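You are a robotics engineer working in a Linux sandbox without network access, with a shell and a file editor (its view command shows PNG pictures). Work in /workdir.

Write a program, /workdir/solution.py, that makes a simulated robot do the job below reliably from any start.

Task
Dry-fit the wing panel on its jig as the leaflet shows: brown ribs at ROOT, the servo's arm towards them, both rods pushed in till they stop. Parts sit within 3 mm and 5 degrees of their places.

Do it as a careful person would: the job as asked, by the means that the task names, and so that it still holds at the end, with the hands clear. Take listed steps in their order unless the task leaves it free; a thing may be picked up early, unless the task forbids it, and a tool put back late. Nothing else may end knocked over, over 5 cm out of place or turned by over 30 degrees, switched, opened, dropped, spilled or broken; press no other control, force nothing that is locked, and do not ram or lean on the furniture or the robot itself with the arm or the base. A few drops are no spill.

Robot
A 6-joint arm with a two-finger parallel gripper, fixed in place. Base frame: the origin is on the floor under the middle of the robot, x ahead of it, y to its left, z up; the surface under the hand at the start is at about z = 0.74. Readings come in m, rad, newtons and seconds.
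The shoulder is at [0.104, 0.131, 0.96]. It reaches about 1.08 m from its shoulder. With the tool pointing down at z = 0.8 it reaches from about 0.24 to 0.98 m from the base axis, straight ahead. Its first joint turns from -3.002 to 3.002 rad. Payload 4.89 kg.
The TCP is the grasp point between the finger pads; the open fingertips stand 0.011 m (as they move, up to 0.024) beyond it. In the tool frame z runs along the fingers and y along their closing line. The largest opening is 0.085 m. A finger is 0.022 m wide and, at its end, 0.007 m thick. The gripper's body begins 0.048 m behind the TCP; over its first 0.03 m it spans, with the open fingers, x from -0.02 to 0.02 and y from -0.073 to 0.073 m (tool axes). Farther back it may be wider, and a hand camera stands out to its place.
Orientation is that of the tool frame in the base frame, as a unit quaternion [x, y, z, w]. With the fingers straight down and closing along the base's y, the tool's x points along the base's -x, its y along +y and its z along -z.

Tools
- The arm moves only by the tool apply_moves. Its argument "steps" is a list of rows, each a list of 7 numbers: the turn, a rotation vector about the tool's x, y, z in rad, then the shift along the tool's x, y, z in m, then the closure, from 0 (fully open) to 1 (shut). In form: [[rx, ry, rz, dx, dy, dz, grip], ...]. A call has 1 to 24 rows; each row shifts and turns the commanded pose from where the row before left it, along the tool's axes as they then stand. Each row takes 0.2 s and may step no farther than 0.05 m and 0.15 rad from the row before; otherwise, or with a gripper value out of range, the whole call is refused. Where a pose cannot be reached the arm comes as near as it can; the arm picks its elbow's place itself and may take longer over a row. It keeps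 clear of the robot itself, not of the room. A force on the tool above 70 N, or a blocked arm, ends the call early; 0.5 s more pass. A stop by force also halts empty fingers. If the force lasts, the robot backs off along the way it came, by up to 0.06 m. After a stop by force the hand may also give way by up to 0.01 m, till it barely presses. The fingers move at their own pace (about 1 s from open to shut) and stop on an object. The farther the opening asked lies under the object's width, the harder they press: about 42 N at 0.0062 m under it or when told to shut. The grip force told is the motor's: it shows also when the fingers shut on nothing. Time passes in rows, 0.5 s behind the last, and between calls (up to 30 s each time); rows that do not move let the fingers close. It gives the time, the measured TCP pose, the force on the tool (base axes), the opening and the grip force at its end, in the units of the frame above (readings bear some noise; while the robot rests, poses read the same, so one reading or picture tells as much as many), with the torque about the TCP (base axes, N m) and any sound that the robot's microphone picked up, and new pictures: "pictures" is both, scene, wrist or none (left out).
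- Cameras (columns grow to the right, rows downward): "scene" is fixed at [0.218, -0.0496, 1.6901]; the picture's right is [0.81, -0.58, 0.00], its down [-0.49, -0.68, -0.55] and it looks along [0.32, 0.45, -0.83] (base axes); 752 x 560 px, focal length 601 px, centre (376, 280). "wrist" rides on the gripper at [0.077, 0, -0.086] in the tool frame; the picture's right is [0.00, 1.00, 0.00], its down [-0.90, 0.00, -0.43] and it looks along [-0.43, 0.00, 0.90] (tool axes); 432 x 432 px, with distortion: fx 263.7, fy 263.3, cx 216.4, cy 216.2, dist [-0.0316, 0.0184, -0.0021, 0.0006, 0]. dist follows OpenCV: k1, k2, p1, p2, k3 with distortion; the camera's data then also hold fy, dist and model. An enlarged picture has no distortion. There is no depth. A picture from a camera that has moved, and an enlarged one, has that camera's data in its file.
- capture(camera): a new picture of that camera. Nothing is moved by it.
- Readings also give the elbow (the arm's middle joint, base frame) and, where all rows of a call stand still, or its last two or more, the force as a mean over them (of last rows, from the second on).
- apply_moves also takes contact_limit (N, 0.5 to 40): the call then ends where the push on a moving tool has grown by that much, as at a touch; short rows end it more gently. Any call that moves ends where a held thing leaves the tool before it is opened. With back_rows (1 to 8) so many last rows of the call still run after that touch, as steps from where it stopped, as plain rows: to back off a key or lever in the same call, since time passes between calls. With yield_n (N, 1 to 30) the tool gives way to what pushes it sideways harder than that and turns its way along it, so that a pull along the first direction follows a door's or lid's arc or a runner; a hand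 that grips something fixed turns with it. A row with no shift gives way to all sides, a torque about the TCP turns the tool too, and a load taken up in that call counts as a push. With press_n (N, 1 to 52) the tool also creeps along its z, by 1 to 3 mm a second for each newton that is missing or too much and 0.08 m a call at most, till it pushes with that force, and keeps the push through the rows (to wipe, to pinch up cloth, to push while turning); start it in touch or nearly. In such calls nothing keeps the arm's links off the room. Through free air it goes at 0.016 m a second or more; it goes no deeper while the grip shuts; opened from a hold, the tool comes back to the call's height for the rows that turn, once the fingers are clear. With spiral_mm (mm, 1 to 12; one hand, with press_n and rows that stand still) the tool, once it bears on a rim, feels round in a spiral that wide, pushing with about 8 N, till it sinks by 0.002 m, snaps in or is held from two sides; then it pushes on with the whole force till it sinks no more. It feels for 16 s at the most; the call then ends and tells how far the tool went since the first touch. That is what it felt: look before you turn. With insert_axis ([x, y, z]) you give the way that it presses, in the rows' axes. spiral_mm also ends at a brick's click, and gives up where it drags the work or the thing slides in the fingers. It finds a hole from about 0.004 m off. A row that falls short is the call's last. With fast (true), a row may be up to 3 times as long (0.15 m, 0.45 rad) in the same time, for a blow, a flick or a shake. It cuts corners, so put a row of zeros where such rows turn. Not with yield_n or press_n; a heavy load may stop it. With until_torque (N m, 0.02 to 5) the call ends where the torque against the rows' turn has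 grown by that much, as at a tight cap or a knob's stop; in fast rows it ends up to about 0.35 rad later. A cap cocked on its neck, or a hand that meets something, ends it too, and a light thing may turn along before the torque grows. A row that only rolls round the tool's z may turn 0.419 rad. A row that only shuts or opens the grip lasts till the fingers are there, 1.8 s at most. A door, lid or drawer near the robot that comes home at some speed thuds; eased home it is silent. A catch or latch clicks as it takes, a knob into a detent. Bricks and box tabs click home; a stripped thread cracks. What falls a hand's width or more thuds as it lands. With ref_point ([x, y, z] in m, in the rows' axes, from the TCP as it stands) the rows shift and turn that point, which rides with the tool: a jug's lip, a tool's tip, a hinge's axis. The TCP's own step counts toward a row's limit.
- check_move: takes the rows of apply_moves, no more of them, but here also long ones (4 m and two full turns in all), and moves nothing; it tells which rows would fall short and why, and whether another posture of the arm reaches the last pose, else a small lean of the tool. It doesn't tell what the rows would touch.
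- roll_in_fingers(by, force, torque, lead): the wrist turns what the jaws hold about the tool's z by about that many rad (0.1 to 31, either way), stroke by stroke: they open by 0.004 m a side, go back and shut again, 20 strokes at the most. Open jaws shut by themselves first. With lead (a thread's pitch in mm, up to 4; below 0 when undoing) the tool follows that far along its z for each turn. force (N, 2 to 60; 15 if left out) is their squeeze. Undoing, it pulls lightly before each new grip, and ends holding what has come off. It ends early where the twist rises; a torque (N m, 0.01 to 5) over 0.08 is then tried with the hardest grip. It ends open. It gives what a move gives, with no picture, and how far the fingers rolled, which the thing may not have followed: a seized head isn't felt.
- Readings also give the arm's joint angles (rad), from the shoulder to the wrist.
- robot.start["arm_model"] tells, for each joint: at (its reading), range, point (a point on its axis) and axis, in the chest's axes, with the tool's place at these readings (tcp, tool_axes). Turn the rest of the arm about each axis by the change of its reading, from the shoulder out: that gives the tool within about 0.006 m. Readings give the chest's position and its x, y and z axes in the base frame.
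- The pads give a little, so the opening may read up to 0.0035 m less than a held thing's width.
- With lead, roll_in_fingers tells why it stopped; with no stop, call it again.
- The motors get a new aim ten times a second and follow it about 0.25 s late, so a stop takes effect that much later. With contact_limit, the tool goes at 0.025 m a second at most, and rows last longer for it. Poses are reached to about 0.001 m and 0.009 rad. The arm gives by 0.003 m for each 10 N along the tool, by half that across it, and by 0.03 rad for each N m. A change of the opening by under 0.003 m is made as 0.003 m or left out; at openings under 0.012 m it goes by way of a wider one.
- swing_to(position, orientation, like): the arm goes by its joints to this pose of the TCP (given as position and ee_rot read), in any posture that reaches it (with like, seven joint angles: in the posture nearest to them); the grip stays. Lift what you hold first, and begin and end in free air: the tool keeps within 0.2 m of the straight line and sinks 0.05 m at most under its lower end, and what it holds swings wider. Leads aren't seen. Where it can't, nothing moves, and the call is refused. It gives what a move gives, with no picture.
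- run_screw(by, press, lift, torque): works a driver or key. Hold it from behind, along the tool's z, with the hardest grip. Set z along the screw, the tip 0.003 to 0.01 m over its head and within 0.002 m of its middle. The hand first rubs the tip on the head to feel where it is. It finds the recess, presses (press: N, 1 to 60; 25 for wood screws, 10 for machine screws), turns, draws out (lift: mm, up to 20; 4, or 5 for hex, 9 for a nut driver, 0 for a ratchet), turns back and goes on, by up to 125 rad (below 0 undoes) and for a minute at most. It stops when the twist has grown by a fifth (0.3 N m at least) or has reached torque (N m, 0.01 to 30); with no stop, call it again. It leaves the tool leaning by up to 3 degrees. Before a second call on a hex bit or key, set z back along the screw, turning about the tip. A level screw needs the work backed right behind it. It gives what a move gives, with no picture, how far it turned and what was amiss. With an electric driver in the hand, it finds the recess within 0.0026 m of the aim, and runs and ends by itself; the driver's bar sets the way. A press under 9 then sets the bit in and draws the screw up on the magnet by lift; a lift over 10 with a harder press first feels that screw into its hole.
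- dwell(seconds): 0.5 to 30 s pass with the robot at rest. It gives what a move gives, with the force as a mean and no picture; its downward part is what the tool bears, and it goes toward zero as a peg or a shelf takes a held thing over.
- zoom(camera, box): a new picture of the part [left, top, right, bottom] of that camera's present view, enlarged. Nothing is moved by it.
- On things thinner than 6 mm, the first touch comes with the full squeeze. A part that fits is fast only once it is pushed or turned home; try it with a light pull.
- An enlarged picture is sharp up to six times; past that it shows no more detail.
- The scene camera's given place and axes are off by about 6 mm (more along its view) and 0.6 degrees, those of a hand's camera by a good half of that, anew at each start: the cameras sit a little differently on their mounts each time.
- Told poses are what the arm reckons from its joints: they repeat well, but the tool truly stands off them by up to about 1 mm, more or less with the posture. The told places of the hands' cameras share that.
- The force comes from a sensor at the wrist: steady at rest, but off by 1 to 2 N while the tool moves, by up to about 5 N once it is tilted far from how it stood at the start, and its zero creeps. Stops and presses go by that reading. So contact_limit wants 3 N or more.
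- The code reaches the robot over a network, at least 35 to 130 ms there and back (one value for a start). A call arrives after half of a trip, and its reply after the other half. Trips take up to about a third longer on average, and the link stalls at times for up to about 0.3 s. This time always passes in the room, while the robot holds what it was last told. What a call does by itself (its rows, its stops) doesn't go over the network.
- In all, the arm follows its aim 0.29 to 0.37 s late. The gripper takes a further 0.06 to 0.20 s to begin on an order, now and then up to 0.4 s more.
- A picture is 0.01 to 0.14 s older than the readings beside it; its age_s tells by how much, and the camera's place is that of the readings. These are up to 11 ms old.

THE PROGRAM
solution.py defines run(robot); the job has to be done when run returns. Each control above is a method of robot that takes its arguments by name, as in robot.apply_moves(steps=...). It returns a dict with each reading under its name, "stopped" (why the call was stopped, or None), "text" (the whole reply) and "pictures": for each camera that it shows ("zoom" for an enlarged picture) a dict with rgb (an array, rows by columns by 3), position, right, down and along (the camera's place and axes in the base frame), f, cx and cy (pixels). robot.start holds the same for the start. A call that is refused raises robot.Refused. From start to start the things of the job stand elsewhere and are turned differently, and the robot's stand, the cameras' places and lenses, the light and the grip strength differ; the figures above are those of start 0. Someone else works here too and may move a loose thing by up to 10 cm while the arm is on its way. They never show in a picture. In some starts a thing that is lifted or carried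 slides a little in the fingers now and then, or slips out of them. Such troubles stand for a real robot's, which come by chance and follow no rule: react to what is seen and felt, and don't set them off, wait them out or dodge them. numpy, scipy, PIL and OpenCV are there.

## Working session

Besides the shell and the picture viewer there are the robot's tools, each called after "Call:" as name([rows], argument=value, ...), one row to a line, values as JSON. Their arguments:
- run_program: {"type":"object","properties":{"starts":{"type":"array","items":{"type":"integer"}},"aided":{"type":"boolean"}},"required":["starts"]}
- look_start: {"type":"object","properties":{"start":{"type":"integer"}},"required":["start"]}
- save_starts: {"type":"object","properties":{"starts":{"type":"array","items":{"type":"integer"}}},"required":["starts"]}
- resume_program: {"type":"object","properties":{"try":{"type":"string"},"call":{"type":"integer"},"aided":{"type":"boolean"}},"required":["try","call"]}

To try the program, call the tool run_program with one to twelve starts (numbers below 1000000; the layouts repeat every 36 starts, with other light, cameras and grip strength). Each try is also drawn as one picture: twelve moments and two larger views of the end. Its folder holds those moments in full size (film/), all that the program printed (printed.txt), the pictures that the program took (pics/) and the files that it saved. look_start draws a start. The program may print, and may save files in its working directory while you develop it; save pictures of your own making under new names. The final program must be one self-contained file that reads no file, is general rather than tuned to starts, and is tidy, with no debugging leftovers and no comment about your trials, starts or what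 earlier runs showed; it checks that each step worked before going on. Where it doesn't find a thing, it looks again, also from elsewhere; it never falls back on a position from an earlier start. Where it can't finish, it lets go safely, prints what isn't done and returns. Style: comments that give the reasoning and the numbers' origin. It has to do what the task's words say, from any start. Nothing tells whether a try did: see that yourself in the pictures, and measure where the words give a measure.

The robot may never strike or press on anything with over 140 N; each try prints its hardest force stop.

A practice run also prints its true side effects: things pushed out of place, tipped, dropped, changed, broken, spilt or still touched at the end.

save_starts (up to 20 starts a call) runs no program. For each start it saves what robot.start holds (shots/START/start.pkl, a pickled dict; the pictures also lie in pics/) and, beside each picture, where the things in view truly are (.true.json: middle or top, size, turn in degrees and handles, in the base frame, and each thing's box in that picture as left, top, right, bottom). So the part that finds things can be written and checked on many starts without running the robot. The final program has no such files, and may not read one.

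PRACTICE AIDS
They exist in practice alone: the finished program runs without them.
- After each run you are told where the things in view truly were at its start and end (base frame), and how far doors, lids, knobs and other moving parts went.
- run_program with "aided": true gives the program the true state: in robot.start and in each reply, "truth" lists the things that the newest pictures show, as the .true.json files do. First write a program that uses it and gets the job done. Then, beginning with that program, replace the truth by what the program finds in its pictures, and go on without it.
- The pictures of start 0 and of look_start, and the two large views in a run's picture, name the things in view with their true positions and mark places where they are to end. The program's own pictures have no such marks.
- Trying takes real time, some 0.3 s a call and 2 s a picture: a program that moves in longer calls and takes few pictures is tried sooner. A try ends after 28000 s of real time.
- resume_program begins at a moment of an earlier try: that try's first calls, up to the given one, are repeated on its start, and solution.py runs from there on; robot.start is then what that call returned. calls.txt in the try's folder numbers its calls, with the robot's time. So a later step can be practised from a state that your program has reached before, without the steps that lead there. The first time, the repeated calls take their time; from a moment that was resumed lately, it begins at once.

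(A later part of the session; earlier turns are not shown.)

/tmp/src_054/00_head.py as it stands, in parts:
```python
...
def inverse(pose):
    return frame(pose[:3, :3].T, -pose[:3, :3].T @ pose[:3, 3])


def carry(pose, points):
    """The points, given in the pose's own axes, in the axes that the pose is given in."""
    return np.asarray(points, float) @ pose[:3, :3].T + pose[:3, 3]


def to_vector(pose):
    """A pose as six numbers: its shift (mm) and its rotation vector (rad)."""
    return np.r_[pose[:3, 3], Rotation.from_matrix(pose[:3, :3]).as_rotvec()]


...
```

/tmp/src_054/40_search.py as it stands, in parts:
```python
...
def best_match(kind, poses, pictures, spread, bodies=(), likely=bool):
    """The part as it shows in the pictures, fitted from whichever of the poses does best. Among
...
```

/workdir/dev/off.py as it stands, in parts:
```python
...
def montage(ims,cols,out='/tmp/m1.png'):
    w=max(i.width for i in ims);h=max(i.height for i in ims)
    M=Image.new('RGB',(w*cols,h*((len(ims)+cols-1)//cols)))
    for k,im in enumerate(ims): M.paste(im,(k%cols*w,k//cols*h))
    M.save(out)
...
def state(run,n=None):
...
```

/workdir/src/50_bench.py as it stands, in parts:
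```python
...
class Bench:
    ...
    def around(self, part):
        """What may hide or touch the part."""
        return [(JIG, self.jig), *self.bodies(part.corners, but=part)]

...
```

View /tmp/m1.png

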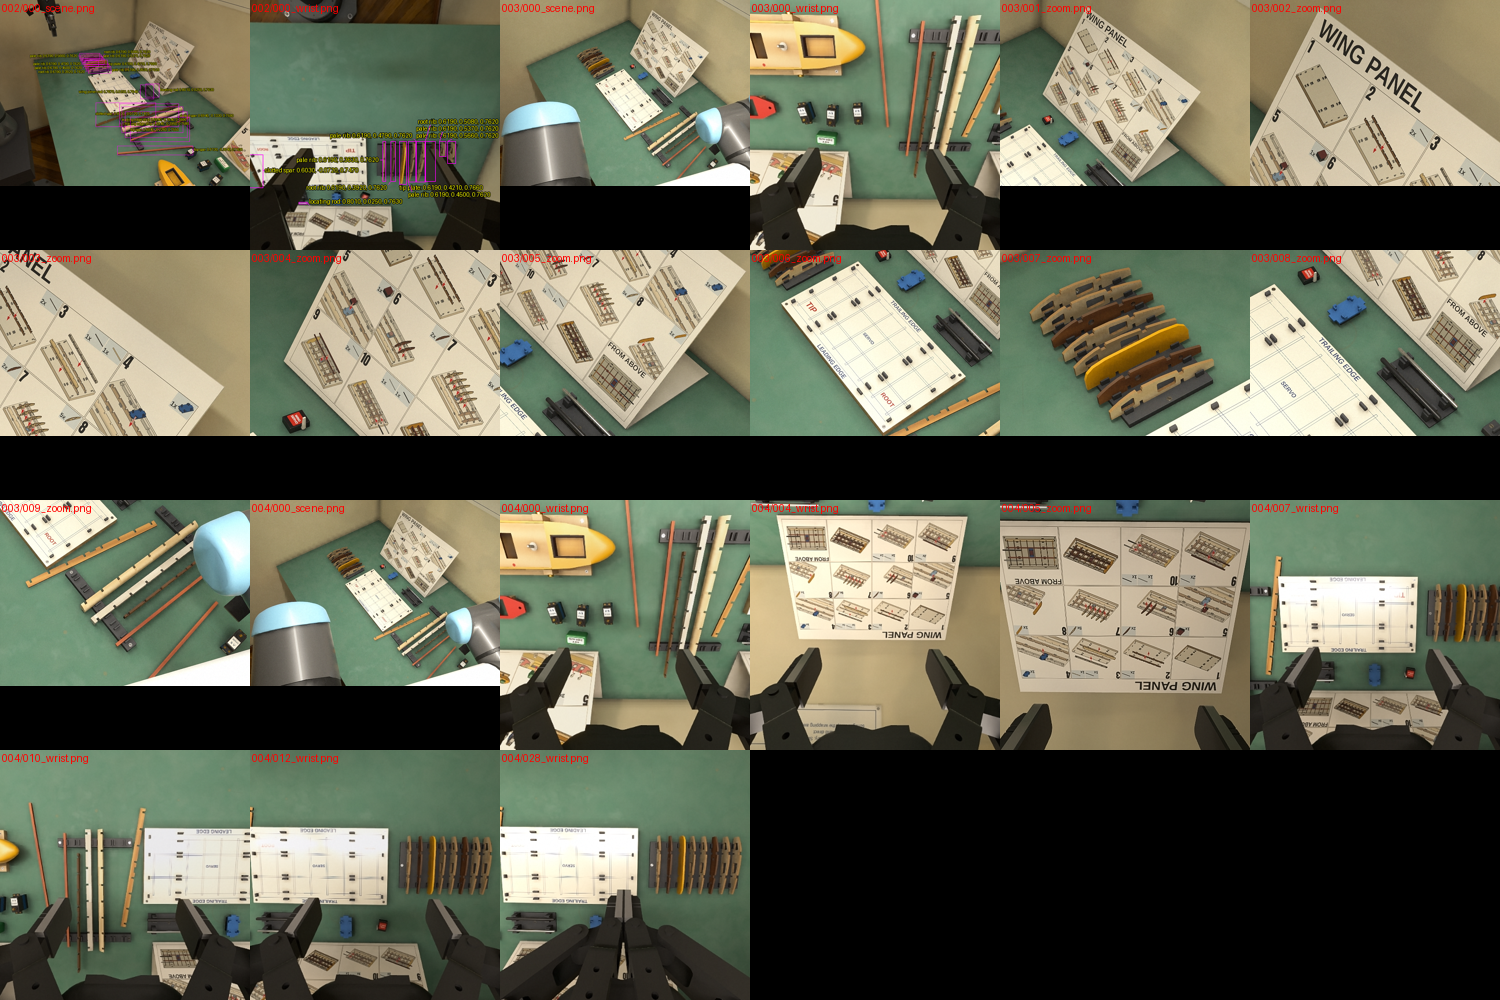

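```bash
cd /workdir; python3 - <<'EOF'
from PIL import Image
import glob
fs=sorted(glob.glob('runs/005_start0/pics/*.png'))
W=4; H=(len(fs)+W-1)//W
m=Image.new('RGB',(W*300,H*300))
from PIL import ImageDraw
for i,f in enumerate(fs):
    im=Image.open(f).convert('RGB'); print(f,im.size); im.thumbnail((300,300)); ImageDraw.Draw(im).text((2,2),f[5:8]+'/'+f.split('/')[-1],fill='red'); m.paste(im,(i%W*300,i//W*300))
m.save('/tmp/m1.png')
EOF
```

```text
runs/005_start0/pics/000_scene.png (752, 560)
runs/005_start0/pics/000_wrist.png (432, 432)
runs/005_start0/pics/004_zoom.png (432, 432)
runs/005_start0/pics/005_zoom.png (432, 432)
runs/005_start0/pics/006_zoom.png (432, 432)
runs/005_start0/pics/007_zoom.png (432, 432)
runs/005_start0/pics/008_zoom.png (432, 432)
runs/005_start0/pics/009_zoom.png (432, 432)
runs/005_start0/pics/010_zoom.png (432, 432)
runs/005_start0/pics/011_zoom.png (432, 432)
runs/005_start0/pics/012_zoom.png (432, 432)
runs/005_start0/pics/013_zoom.png (432, 432)
runs/005_start0/pics/014_zoom.png (432, 432)
runs/005_start0/pics/015_zoom.png (432, 432)
runs/005_start0/pics/016_zoom.png (432, 432)
runs/005_start0/pics/018_wrist.png (432, 432)
```

View /tmp/m1.png

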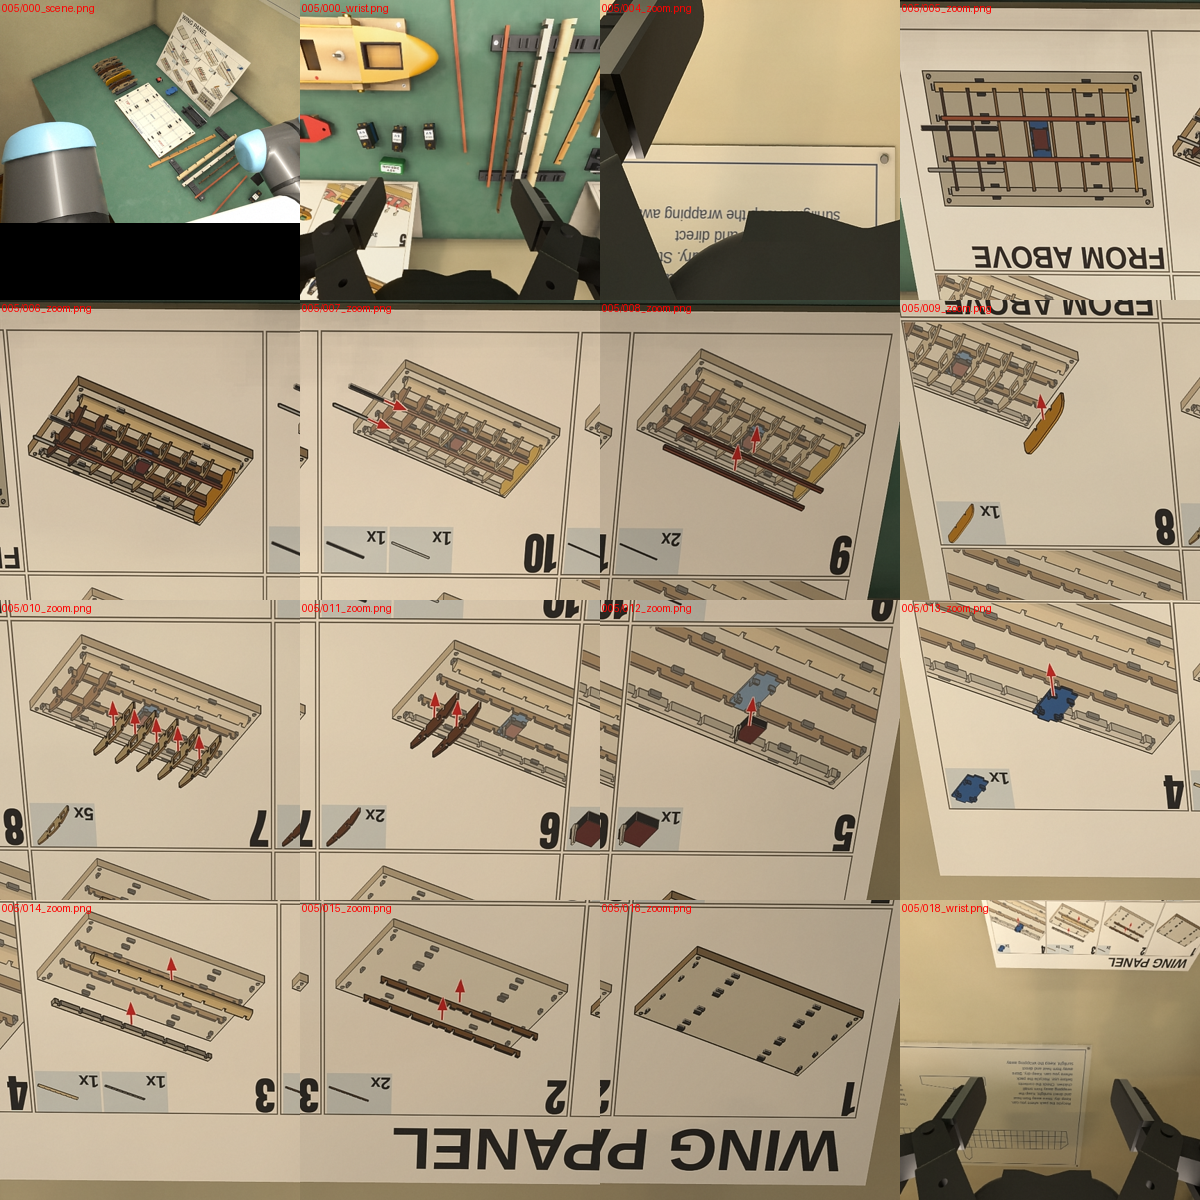

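```bash
cd /workdir; python3 - <<'EOF'
from PIL import Image
im=Image.open('runs/005_start0/pics/005_zoom.png').convert('RGB')
a=im.crop((20,130,120,260)).resize((800,1040),Image.LANCZOS)
b=im.crop((280,130,380,260)).resize((800,1040),Image.LANCZOS)
m=Image.new('RGB',(1600,1040)); m.paste(a,(0,0)); m.paste(b,(800,0)); m.save('/tmp/m1.png')
EOF
```

```text
(no output)
```

View /tmp/m1.png

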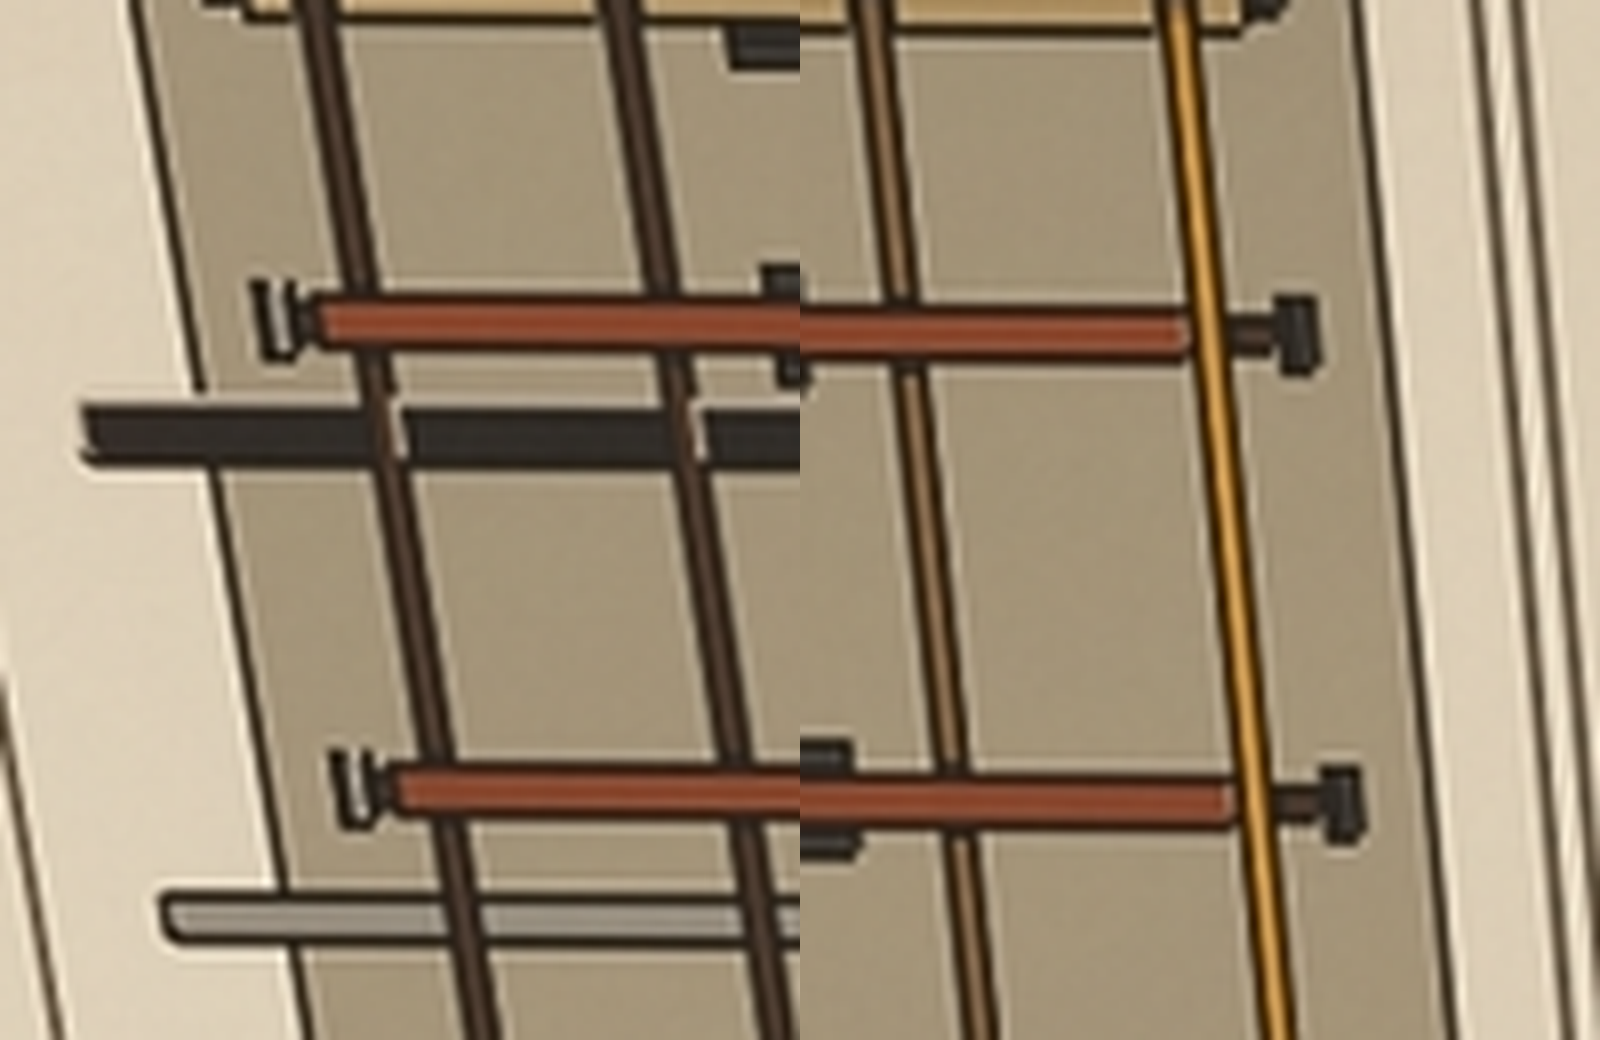

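```bash
cd /workdir; cat dev/off.py; cat > dev/o_top.py <<'EOF'
import sys; sys.path.insert(0,'/workdir/dev')
from off import *
import re
for run in sys.argv[1:]:
    d=glob.glob(f'/workdir/runs/{run}*')[0]
    n=max(int(f.split('/s')[-1][:-4]) for f in glob.glob(d+'/s*.pkl'))
    j=state(run,n); b=j.bench
    print(run,'jig',to_vector(b.jig)[:3])
    calls=[c for c in sorted(j.files) if c>n]
    for part in b.parts:
        if part.kind.name!='top spar': continue
        print('  as set',carry(inverse(b.jig),part.middle), part.middle)
        # groups of pictures in the audit
        pics=[(c,j.pic(c)) for c in calls]
        for k in range(len(pics)-3):
            grp=[p for c,p in pics[k:k+4]]
            if pics[k+1][0]-pics[k][0]==1 and pics[k+3][0]-pics[k+2][0]==1:
                m=best_match(part.kind,[part.pose],grp,(2,1.5,3,2,1.5,1),b.around(part))
                m=best_match(part.kind,[m.pose],grp,(2,1,1,3,1,1),b.around(part))
                if m.edges>0.45: print('     ',pics[k][0],carry(inverse(b.jig),m.middle),m.middle,'e%.2f ends %.2f'%(m.edges,m.ends))
EOF
python3 dev/o_top.py 054_start72 054_start74 054_start76 054_start77 054_start78 054_start81
```

```text
import sys,json,glob,pickle,time; sys.path.insert(0,'/workdir')
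import solution
from solution import *
from PIL import Image,ImageDraw
class FakeRobot:
    start={'ee_rot':[0,1,0,0],'position':[.6,0,1],'finger_gap':.0852}
def load(f,hand,gap=None):
    d=json.load(open(f[:-4]+'.json')); d['rgb']=np.array(Image.open(f).convert('RGB'))
    p=Picture(d,hand); p.file=f
    if gap is not None: p.gap=gap
    return p
NAMES={'root rib':'brown rib','wing joiner rod':'black rod','locating rod':'steel rod'}
KIT={k.name:k for k in make_kit()}
def truth(s):
    out=[]
    for t in json.load(open(glob.glob(f'/workdir/shots/{s%36}/pics/*scene*.true.json')[0]))['things']:
        k=KIT[NAMES.get(t['name'],t['name'])]; yaw=t['yaw']
        if 'rib' in k.name or 'plate' in k.name: yaw+=90
        if 'trailing' in k.name: yaw+=180
        out.append((k,shift(*np.array(t['centre'])*1000)@turn('z',yaw)@turn('x',-90 if t['tilt']>60 else 0)@shift(*-k.solid.middle),t))
    return out
def draw(p,items,scale=2,crop=None):
    im=Image.fromarray(np.clip(p.rgb,0,255).astype(np.uint8)).resize((p.rgb.shape[1]*scale,p.rgb.shape[0]*scale),Image.BICUBIC); d=ImageDraw.Draw(im)
    for solid,pose,col in items:
        w=carry(pose,solid.points); eye=carry(inverse(pose),p.camera[:3,3])
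        w=w[~solid.blocks(solid.points,eye)]
        for u,v in (p.project(w)+.5)*scale-.5: d.point((round(u),round(v)),fill=col)
    return im
def montage(ims,cols,out='/tmp/m1.png'):
    w=max(i.width for i in ims);h=max(i.height for i in ims)
    M=Image.new('RGB',(w*cols,h*((len(ims)+cols-1)//cols)))
    for k,im in enumerate(ims): M.paste(im,(k%cols*w,k//cols*h))
    M.save(out)
np.set_printoptions(precision=2,suppress=True,linewidth=170)
solution.debug=lambda *a: None
import os
def state(run,n=None):
    fs=sorted(glob.glob(f'/workdir/runs/{run}*/s*.pkl'),key=lambda f:int(f.split('/s')[-1][:-4]))
    f=fs[0] if n is None else [x for x in fs if int(x.split('/s')[-1][:-4])<=n][-1]
    job=Job(FakeRobot()); solution.restore(job,f); job.dir=os.path.dirname(f)
    # picture files by call number
    calls=[l.split() for l in open(job.dir+'/calls.txt')]; calls=[int(c[0]) for c in calls if len(c)>3 and c[3] in('zoom','capture')]
    pics=[p for p in sorted(glob.glob(job.dir+'/pics/*.png'),key=lambda p:int(os.path.basename(p).split('_')[0])) if not os.path.basename(p).startswith('000')]
    job.files=dict(zip(calls[len(calls)-len(pics):],pics))
    gaps={int(l.split()[0]):float(l.split('gap ')[1].split()[0]) for l in open(job.dir+'/moves.txt')}
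    job.pic=lambda c: load(job.files[c],job.hand,gaps[max(k for k in gaps if k<c)])
    job.pics=lambda a,b: [job.pic(c) for c in sorted(job.files) if a<=c<=b]
    return job
054_start72 jig [574.   429.52 757.37]
  as set [27.98 -5.11 18.75] [602.02 424.5  776.09]
      858 [29.16 -5.09 17.89] [603.2  424.53 775.22] e0.56 ends 0.89
      861 [28.67 -4.59 18.74] [602.71 425.02 776.08] e0.60 ends 0.61
      864 [28.15 -4.47 18.55] [602.18 425.15 775.89] e0.54 ends 0.67
      867 [28.36 -4.24 18.25] [602.39 425.38 775.59] e0.58 ends 0.61
  as set [-31.9   -3.67  24.36] [542.14 425.81 781.78]
      858 [-31.57  -4.15  23.27] [542.47 425.32 780.68] e0.71 ends 0.86
      861 [-32.15  -3.58  24.3 ] [541.89 425.89 781.71] e0.68 ends 0.79
      864 [-32.22  -3.67  23.33] [541.82 425.8  780.74] e0.66 ends 0.00
      867 [-32.54  -3.67  24.81] [541.5  425.81 782.22] e0.59 ends 0.00
054_start74 jig [575.47 380.63 757.91]
  as set [-32.1   -5.68  24.53] [543.37 374.91 782.43]
      939 [-31.72  -7.74  23.88] [543.75 372.85 781.77] e0.56 ends 0.56
      942 [-32.14  -6.52  24.18] [543.33 374.07 782.07] e0.59 ends 0.51
      945 [-32.04  -5.68  24.44] [543.43 374.91 782.33] e0.65 ends 0.00
      948 [-32.09  -5.68  24.72] [543.38 374.91 782.62] e0.57 ends 0.00
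  as set [29.07 -3.96 18.79] [604.54 376.63 776.7 ]
      939 [28.37 -5.04 18.73] [603.84 375.56 776.63] e0.51 ends 0.64
      942 [28.7  -4.66 18.6 ] [604.17 375.94 776.5 ] e0.65 ends 0.66
      945 [28.69 -4.35 18.77] [604.16 376.25 776.67] e0.65 ends 0.69
      948 [28.52 -4.67 18.86] [603.99 375.93 776.76] e0.57 ends 0.68
054_start76 jig [576.03 279.92 757.93]
  as set [-31.63  -5.34  24.44] [544.38 274.56 782.34]
      818 [-31.69  -4.7   24.26] [544.33 275.2  782.16] e0.61 ends 0.60
      821 [-32.05  -4.69  24.44] [543.96 275.2  782.35] e0.54 ends 0.44
      824 [-32.08  -5.34  24.06] [543.94 274.56 781.96] e0.69 ends 0.00
      827 [-32.17  -5.34  24.5 ] [543.85 274.56 782.4 ] e0.60 ends 0.00
  as set [28.36 -4.87 18.53] [604.38 275.05 776.47]
      818 [28.21 -3.97 18.84] [604.23 275.96 776.79] e0.55 ends 0.70
      821 [28.44 -3.95 18.78] [604.46 275.98 776.72] e0.67 ends 0.68
      824 [28.5  -4.07 18.59] [604.52 275.86 776.53] e0.63 ends 0.65
      827 [28.21 -4.1  18.84] [604.23 275.82 776.79] e0.57 ends 0.66
054_start77 jig [575.34 379.78 758.13]
  as set [27.84 -4.92 19.23] [603.16 374.75 777.36]
      713 [28.04 -5.87 18.96] [603.36 373.8  777.09] e0.57 ends 0.62
      716 [27.91 -4.91 18.87] [603.23 374.76 777.01] e0.58 ends 0.68
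      719 [27.96 -4.86 18.76] [603.28 374.81 776.9 ] e0.59 ends 0.74
      722 [27.63 -5.05 19.11] [602.94 374.62 777.25] e0.58 ends 0.43
  as set [-31.73  -4.77  24.11] [543.59 375.1  782.23]
      713 [-31.96  -5.7   24.38] [543.35 374.17 782.5 ] e0.67 ends 0.65
      716 [-31.85  -4.77  24.24] [543.47 375.11 782.36] e0.62 ends 0.76
      719 [-31.94  -4.77  24.35] [543.38 375.11 782.47] e0.73 ends 0.00
      722 [-31.78  -4.77  23.67] [543.54 375.11 781.79] e0.69 ends 0.00
054_start78 jig [574.93 380.45 757.52]
  as set [-31.97  -5.04  24.5 ] [542.97 375.33 782.02]
      683 [-32.14  -4.4   24.24] [542.8  375.97 781.76] e0.65 ends 0.71
      686 [-32.08  -5.1   24.16] [542.86 375.27 781.68] e0.57 ends 0.70
      689 [-32.19  -5.04  24.39] [542.74 375.33 781.9 ] e0.71 ends 0.00
      692 [-31.91  -5.03  23.61] [543.02 375.34 781.13] e0.62 ends 0.00
  as set [27.88 -5.52 18.96] [602.81 375.   776.48]
      683 [27.76 -4.47 18.88] [602.69 376.05 776.41] e0.60 ends 0.72
      686 [27.91 -5.04 18.83] [602.84 375.48 776.36] e0.60 ends 0.76
      689 [27.97 -5.16 18.9 ] [602.91 375.37 776.42] e0.58 ends 0.75
      692 [27.93 -5.14 18.97] [602.87 375.38 776.5 ] e0.56 ends 0.69
054_start81 jig [574.7  380.63 757.79]
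  as set [-32.17  -5.34  24.3 ] [542.52 375.28 782.06]
      654 [-32.22  -5.3   24.21] [542.46 375.33 781.97] e0.64 ends 0.58
      657 [-32.2   -5.35  24.17] [542.48 375.28 781.93] e0.61 ends 0.74
      660 [-32.27  -5.34  24.19] [542.41 375.28 781.95] e0.64 ends 0.00
      663 [-32.17  -5.34  23.9 ] [542.51 375.28 781.66] e0.54 ends 0.00
  as set [28.07 -5.03 18.75] [602.76 375.62 776.56]
      654 [27.78 -5.08 18.61] [602.47 375.56 776.42] e0.57 ends 0.73
      657 [27.74 -4.6  18.68] [602.43 376.05 776.49] e0.61 ends 0.76
      660 [27.74 -4.58 18.94] [602.43 376.07 776.75] e0.59 ends 0.72
      663 [27.82 -4.7  18.95] [602.51 375.95 776.75] e0.53 ends 0.73
```

```bash
cd /workdir; f() { awk "/^seen $2 /{f=1} f{print} f&&/MISHAP|=====/{exit}" runs/$1/log.txt | grep -v '^match\|^redness' | cut -c1-150; echo; }; f 054_start74 355; f 054_start74 530;  f 054_start76 68
```

```text
seen 355 [ -6.2 320.6   3.2] h0 tilt 0 0.51 0.9003545 mis 342.7 
plan [533.78 701.27 791.5    0.     0.     0.01] 4.97 16.03 4.03
hover [ 0.04  0.25  0.01  0.28  0.02 -0.06]
grip None 4.00 4.03 34.70 [0.1 0.1 0. ] [0.63 0.39 0.11]
held [-0.18  0.05 -0.    0.02 -0.01 -0.06] 0.37 0.36 0.32 0.27
   jig [ 0.35 -0.23  0.15] 0.62 miss [1.12 0.35 8.3 ] [0.01 0.44 0.01]
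   jig [-0.   -0.11 -0.05] 0.78 miss [ 0.18  0.01 -0.29] [0.06 0.78 0.21]
   jig [ 0.23 -0.19  0.08] 0.66 miss [-0.37  0.14  0.45] [0.01 0.1  0.02]
   jig [ 0.12 -0.2   0.04] 0.77 miss [ 0.28  0.4  11.16] [0.05 0.1  0.25]
down 4 11.41
held [-0.57 -0.04 -0.03  0.   -0.01  0.05] 0.45 0.32
   jig [ 0.17 -0.2   0.12] 0.67 miss [-0.34  0.36 11.16] [0.05 0.17 0.24]
   jig [ 0.   -0.13 -0.06] 0.74 miss [-0.8  -0.48 -0.  ] [0.04 0.15 0.19]
   jig [ 0.28 -0.18  0.13] 0.64 miss [-0.91  0.19  0.28] [0.04 0.16 0.22]
   jig [ 0.28 -0.23  0.1 ] 0.64 miss [-0.71  0.25  0.  ] [0.04 0.17 0.22]
   jig [ 0.   -0.17 -0.08] 0.76 miss [ 0.5  -0.17 -0.28] [0.04 0.16 0.19]
   jig [-0.   -0.13 -0.07] 0.80 miss [ 0.6  -0.1  -0.29] [0.04 0.16 0.19]
   jig [-0.   -0.25 -0.15] 0.80 miss [-0.27  0.19  0.62] [0.03 0.13 0.17]
   jig [ 0.   -0.25 -0.13] 0.83 miss [ 0.2   0.31 10.97] [0.04 0.16 0.19]
down 4 11.16
held [-0.32  0.01 -0.02 -0.   -0.   -0.  ] 0.39 0.24
   jig [ 0.1  -0.3  -0.08] 0.72 miss [-0.21  0.38 10.91] [0.04 0.16 0.18]
   jig [ 0.11 -0.17 -0.01] 0.81 miss [-0.56  0.05  0.5 ] [0.04 0.16 0.21]
   jig [ 0.12 -0.18 -0.02] 0.79 miss [-0.37  0.26  0.41] [0.03 0.17 0.14]
   jig [ 0.32 -0.12  0.23] 0.66 miss [-0.04 -0.74 -0.4 ] [0.04 0.18 0.19]
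   jig [0.   0.03 0.04] 0.80 miss [ 0.58 -0.6   0.29] [0.04 0.16 0.18]
   jig [ 0.31 -0.28  0.1 ] 0.70 miss [-0.61 -0.16  0.14] [0.04 0.17 0.18]
   jig [ 0.11 -0.05  0.14] 0.72 miss [-0.25  0.3   0.16] [0.01 0.23 0.  ]
   jig [ 0.24 -0.25  0.08] 0.73 miss [-0.89  0.85  6.41] [0.02 0.17 0.08]
down 4 6.49
   jig [ 0.15 -0.2   0.03] 0.68 miss [-1.12  0.82  5.94] [0.03 0.18 0.15]
down 10 6.10
held [ 0.03  0.04 -0.   -0.   -0.   -0.05] 0.30 0.29
   jig [ 0.05 -0.23  0.03] 0.76 miss [-1.04  0.88  5.91] [0.04 0.1  0.18]
   jig [-0.   -0.23 -0.13] 0.79 miss [ 0.1   0.95 -0.14] [0.04 0.08 0.18]
   jig [ 0.23 -0.29  0.01] 0.69 miss [-0.14  1.12 -0.3 ] [0.04 0.1  0.19]
   jig [ 0.23 -0.22  0.09] 0.68 miss [-0.49 -0.04 -0.12] [0.05 0.13 0.23]
   jig [-0.   -0.08 -0.03] 0.79 miss [ 0.67 -0.5   0.13] [0.04 0.08 0.2 ]
   jig [0.08 0.01 0.1 ] 0.77 miss [-0.29  0.19 -0.09] [0.04 0.1  0.19]
   jig [ 0.08 -0.12  0.04] 0.79 miss [-0.44 -0.17  7.12] [0.03 0.09 0.16]
down 4 7.28
   jig [ 0.25 -0.18  0.1 ] 0.75 miss [-0.51  0.01  6.96] [0.03 0.1  0.16]
down 10 7.12
held [-0.   -0.04 -0.   -0.   -0.    0.06] 0.31 0.27
   jig [ 0.25 -0.15  0.12] 0.70 miss [-0.52 -0.07  7.02] [0.03 0.19 0.16]
MISHAP the pale rib will not go into its place

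seen 530 [ -6.3 407.7   3.5] h0 tilt 0 0.55 0.9072449 mis 341.7 
plan [ 553.52  788.3   785.2    38.75    0.01 -174.81] 5.02 16.03 4.03
hover [ 0.01  0.2   0.04  0.    0.   -0.01]
grip None 4.00 4.03 34.10 [ 0.6 -0.3 -1. ] [-0.08  0.13  0.95]
held [-0.13 -0.17  0.02  0.02 -0.02 -0.17] 0.64 0.61 0.52 0.47
   jig [0.21 0.13 0.21] 0.44 miss [-0.1   0.27  7.28] [0.02 0.08 0.09]
   jig [0.04 0.11 0.03] 0.55 miss [-0.34 -0.06  0.9 ] [0.11 0.62 0.49]
   jig [0.24 0.12 0.07] 0.54 miss [-0.45 -0.05  0.05] [0.08 0.19 0.42]
   jig [0.   0.15 0.12] 0.82 miss [ 0.75 -0.37  0.1 ] [0.08 0.2  0.4 ]
   jig [0.   0.15 0.27] 0.65 miss [-0.04  0.32  0.25] [0.08 0.21 0.4 ]
   jig [0.05 0.13 0.31] 0.52 miss [-0.61  0.03 -0.19] [0.08 0.2  0.39]
   jig [0.17 0.12 0.33] 0.52 miss [ 0.28 -0.15 -0.01] [0.08 0.19 0.4 ]
   jig [0.   0.21 0.11] 0.75 miss [ 0.46 -0.18  6.91] [0.16 0.21 0.84]
down 4 7.75
   jig [0.3  0.06 0.1 ] 0.64 miss [-0.37 -0.03  6.51] [0.1  0.28 0.5 ]
down 10 7.00
held [-0.09  0.04  0.02 -0.04 -0.02 -0.06] 0.54 0.49
   jig [0.24 0.08 0.09] 0.54 miss [-0.33  0.01  6.54] [0.1  0.32 0.51]
   jig [0.13 0.04 0.04] 0.51 miss [-0.26 -0.46  0.25] [0.05 0.33 0.26]
   jig [0.11 0.17 0.31] 0.55 miss [ 0.37  0.47 -1.05] [0.02 0.23 0.09]
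   jig [0.   0.08 0.04] 0.80 miss [0.2  0.21 0.42] [0.02 0.25 0.08]
   jig [0.   0.09 0.05] 0.76 miss [0.4  0.11 0.51] [0.02 0.25 0.08]
   jig [0.17 0.05 0.07] 0.59 miss [ 0.02 -0.17  7.37] [0.01 0.25 0.04]
down 4 7.41
   jig [0.   0.18 0.15] 0.78 miss [0.31 0.16 6.83] [0.05 0.23 0.22]
down 10 7.05
held [ 0.01  0.03  0.02 -0.07 -0.02 -0.03] 0.52 0.44
   jig [0.   0.18 0.17] 0.78 miss [0.3  0.21 6.84] [0.05 0.2  0.23]
   jig [0.01 0.1  0.13] 0.60 miss [ 0.83 -0.75 -0.55] [0.02 0.22 0.09]
   jig [0.02 0.19 0.14] 0.55 miss [0.14 0.12 0.24] [0.02 0.2  0.08]
   jig [0.   0.11 0.08] 0.76 miss [-0.06  0.51  7.33] [0.12 0.15 0.65]
down 4 7.98
   jig [0.21 0.   0.1 ] 0.55 miss [-0.67  0.25  5.35] [0.07 0.21 0.38]
down 10 5.73
held [ 0.    0.03  0.02 -0.08 -0.02 -0.06] 0.47 0.43
   jig [0.26 0.09 0.13] 0.54 miss [-0.71  0.34  5.63] [0.05 0.15 0.29]
   jig [0.19 0.09 0.11] 0.54 miss [0.27 0.32 0.93] [0.04 0.15 0.23]
   jig [0.21 0.01 0.09] 0.65 miss [ 0.32  0.36 -0.04] [0.04 0.16 0.24]
   jig [0.04 0.03 0.05] 0.55 miss [ 0.41  0.03 -0.2 ] [0.04 0.15 0.24]
   jig [0.18 0.02 0.09] 0.48 miss [-0.03  0.06  0.16] [0.04 0.15 0.24]
   jig [0.   0.02 0.1 ] 0.87 miss [-0.12 -0.24  6.33] [0.03 0.16 0.16]
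down 4 6.49
   jig [0.   0.15 0.2 ] 0.66 miss [-0.39 -0.03  5.92] [0.05 0.1  0.28]
down 10 6.20
held [ 0.   -0.08  0.03 -0.06 -0.02  0.03] 0.65 0.56
   jig [0.03 0.15 0.22] 0.57 miss [-0.45 -0.08  5.94] [0.05 0.15 0.3 ]
MISHAP the pale rib will not go into its place

seen 68 [ -56.6 -189.4  -10.9] h2 tilt 0 0.37 0.8233342 mis 346.1 
plan [455.59  87.6  769.82   0.     0.     2.57] 6.92 16.03 4.03
hover [-0.01  0.11  0.01  0.04  0.   -0.02]
grip None 3.90 4.03 40.20 [ 0.9  0.4 -0.1] [ 1.27  0.13 -0.03]
held [-0.02  0.01  0.   -0.    0.01  0.01] 0.51 0.40 0.32 0.25
   jig [-0.07 -0.03  0.04] 0.91 miss [0.29 0.11 8.56] [0.23 0.01 0.14]
   jig [ 0.    0.05 -0.1 ] 0.92 miss [0.24 0.03 0.81] [0.19 0.01 0.14]
   jig [-0.02  0.   -0.06] 0.93 miss [ 0.26 -0.12  0.37] [0.19 0.01 0.14]
   jig [-0.23  0.02 -0.  ] 0.88 miss [-0.59  0.45  0.09] [0.23 0.01 0.16]
   jig [-0.47  0.02 -0.09] 0.92 miss [ 0.12 -0.19 -0.37] [0.29 0.01 0.2 ]
   jig [-0.12 -0.05  0.08] 0.91 miss [ 0.45 -0.39  4.14] [0.26 0.05 1.05]
down 4 5.19
   jig [-0.07 -0.1  -0.01] 0.91 miss [ 0.39 -0.4   4.23] [0.37 0.04 0.71]
down 10 4.93
held [-0.02 -0.    0.01  0.    0.03 -0.01] 0.45 0.32
   jig [-0.06 -0.07 -0.01] 0.90 miss [ 0.39 -0.45  4.25] [0.32 0.04 0.79]
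   jig [-0.11 -0.06 -0.1 ] 0.92 miss [ 0.05 -0.55 -0.19] [0.31 0.01 0.14]
   jig [-0.11 -0.    0.06] 0.89 miss [ 0.67  0.24 -0.08] [0.15 0.01 0.21]
   jig [-0.02 -0.11  0.02] 0.87 miss [-0.36  0.57  0.07] [0.18 0.01 0.23]
   jig [ 0.09 -0.05  0.03] 0.92 miss [ 0.23 -0.22 -0.26] [0.18 0.01 0.2 ]
   jig [-0.01  0.   -0.06] 0.93 miss [ 0.34 -0.03  4.19] [0.04 0.04 0.81]
down 4 5.00
   jig [-0.03  0.06 -0.05] 0.91 miss [0.34 0.01 4.18] [0.07 0.04 0.81]
down 10 4.99
held [-0.01 -0.01  0.01  0.    0.01  0.01] 0.42 0.35
   jig [-0.04  0.06 -0.06] 0.92 miss [0.35 0.01 4.19] [0.1  0.04 0.84]
   jig [-0.25 -0.19 -0.15] 0.91 miss [ 0.7  -0.08 -0.56] [0.08 0.04 0.9 ]
   jig [-0.01 -0.18 -0.02] 0.88 miss [-0.09  0.41 -0.29] [0.04 0.04 0.89]
   jig [-0.07 -0.14 -0.01] 0.92 miss [ 0.31 -0.33  0.19] [0.08 0.04 0.89]
   jig [-0.23 -0.09 -0.1 ] 0.90 miss [ 0.17 -0.29  4.17] [0.09 0.04 0.91]
down 4 5.08
   jig [-0.21 -0.08 -0.11] 0.92 miss [ 0.25 -0.31  4.16] [0.1  0.04 0.93]
down 10 5.09
held [-0.01 -0.    0.    0.    0.01  0.  ] 0.41 0.34
   jig [-0.19 -0.19 -0.05] 0.92 miss [ 0.23 -0.23  4.19] [0.09 0.04 0.97]
   jig [-0.11  0.    0.01] 0.91 miss [-0.31 -0.04  0.19] [0.04 0.02 0.53]
   jig [0.02 0.03 0.01] 0.93 miss [-0.04 -0.46  4.24] [0.17 0.04 0.84]
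down 4 5.09
   jig [0.04 0.01 0.03] 0.91 miss [ 0.06 -0.43  4.23] [0.17 0.04 0.84]
down 10 5.07
held [-0.01  0.01  0.01  0.    0.01  0.  ] 0.42 0.35
   jig [0.04 0.01 0.02] 0.91 miss [ 0.05 -0.44  4.24] [0.17 0.04 0.86]
MISHAP the slotted spar will not go into its place
```

```bash
cd /workdir; cat dev/pp.py; sed -n '/^7[0-9] /,/^10[0-9] /p' runs/054_start76/moves.txt | cut -c1-190 | head -30; awk '$1>=70 && $1<=100 {print $1,$4}' runs/054_start76/calls.txt | tr '\n' ' '
```

```text
import sys; sys.path.insert(0,'/workdir/dev')
from off import *
# pp.py run:call run:call ... -> montage of the program's pictures at or after these calls
ims=[]
for a in sys.argv[1:]:
    run,c=a.split(':'); j=state(run); c=int(c)
    k=min([x for x in j.files if x>=c],default=max(j.files)); im=Image.open(j.files[k]).convert('RGB'); im.thumbnail((480,480)); ImageDraw.Draw(im).text((4,4),'%s:%d'%(run,k),fill=(255,0,0)); ims.append(im)
montage(ims,min(3,len(ims)))
70 apply_moves 17 {} t=95.2 [455.7  87.5 814.3] gap 16.0 F [0.9 0.5 0.3] T [-0.08  0.13  0.  ] 
72 apply_moves 7 {'contact_limit': 5} t=97.4 [455.9  87.6 788. ] gap 16.0 F [0.7 0.  0.9] T [-0.01  0.11  0.  ] 
73 apply_moves 14 {'contact_limit': 4} t=100.9 [456.4  87.6 769.6] gap 16.0 F [0.4 0.2 0.4] T [-0.05  0.07 -0.01] 
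75 apply_moves 2 {} t=102.7 [456.3  87.6 769.6] gap 3.9 F [ 0.9  0.4 -0.1] T [-0.07  0.14 -0.01] 
76 apply_moves 8 {'contact_limit': 10} t=105.0 [456.2  87.6 790.1] gap 3.9 F [ 0.7  0.3 -0.9] T [-0.06  0.1  -0.02] 
77 apply_moves 16 {} t=109.0 [544.1 217.1 814.8] gap 3.9 F [ 0.4  0.  -0.2] T [-0.04  0.05 -0.04] 
78 apply_moves 4 {'contact_limit': 6} t=110.5 [544.  217.1 807. ] gap 3.9 F [ 0.6  0.5 -0.3] T [-0.08  0.08 -0.02] 
81 apply_moves 3 {} t=112.0 [543.7 216.9 799.1] gap 3.9 F [1.  0.2 0.1] T [-0.04  0.14 -0.03] 
83 apply_moves 3 {} t=113.4 [543.7 216.8 798.7] gap 3.9 F [1.1 0.1 0. ] T [-0.04  0.15 -0.03] 
85 apply_moves 3 {} t=114.8 [543.1 217.3 798.4] gap 3.9 F [1.2 0.1 0.6] T [-0.04  0.18  0.01] 
87 apply_moves 3 {} t=116.2 [543.8 216.6 798. ] gap 3.9 F [0.7 0.6 0.4] T [-0.09  0.1  -0.01] 
89 apply_moves 16 {'contact_limit': 4} t=118.9 [543.9 216.8 792.4] gap 3.9 F [0.6 0.1 0.3] T [-0.01  0.04 -0.02] stopped in row 10: the force on the tool changed by as much as was asked; the
91 apply_moves 13 {'contact_limit': 10} t=120.8 [543.9 216.7 792.4] gap 3.9 F [1.  0.6 1. ] T [-0.23  0.12 -0.01] stopped in row 6: the force on the tool changed by as much as was asked; the
95 apply_moves 3 {} t=122.4 [543.9 216.8 798.1] gap 3.9 F [ 0.3  0.3 -0.3] T [-0.07  0.04 -0.04] 
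97 apply_moves 4 {} t=124.0 [544.1 217.5 798. ] gap 3.9 F [0.3 0.4 0.2] T [-0.07  0.04 -0.01] 
99 apply_moves 3 {} t=125.4 [542.8 217.6 798.2] gap 3.9 F [0.6 0.2 0.3] T [-0.05  0.09  0.  ] 
101 apply_moves 3 {} t=126.8 [543.6 217.1 798. ] gap 3.9 F [0.7 0.4 0.5] T [-0.09  0.1  -0.01] 
70 apply_moves 71 capture 72 apply_moves 73 apply_moves 74 capture 75 apply_moves 76 apply_moves 77 apply_moves 78 apply_moves 79 zoom 80 capture 81 apply_moves 82 capture 83 apply_moves 84 capture 85 apply_moves 86 capture 87 apply_moves 88 capture 89 apply_moves 90 capture 91 apply_moves 92 capture 93 zoom 94 capture 95 apply_moves 96 capture 97 apply_moves 98 capture 99 apply_moves 100 capture 
```

```bash
cd /workdir; python3 - <<'EOF'
import sys; sys.path.insert(0,'/workdir/dev')
from off import *
j=state('054_start76')
ims=[]
for c in (66,67,71,79,93,94):
    k=min(x for x in j.files if x>=c); im=Image.open(j.files[k]).convert('RGB').resize((640,640),Image.LANCZOS); ImageDraw.Draw(im).text((4,4),str(k),fill=(255,0,0)); ims.append(im)
montage(ims,3)
EOF
```

```text
(no output)
```

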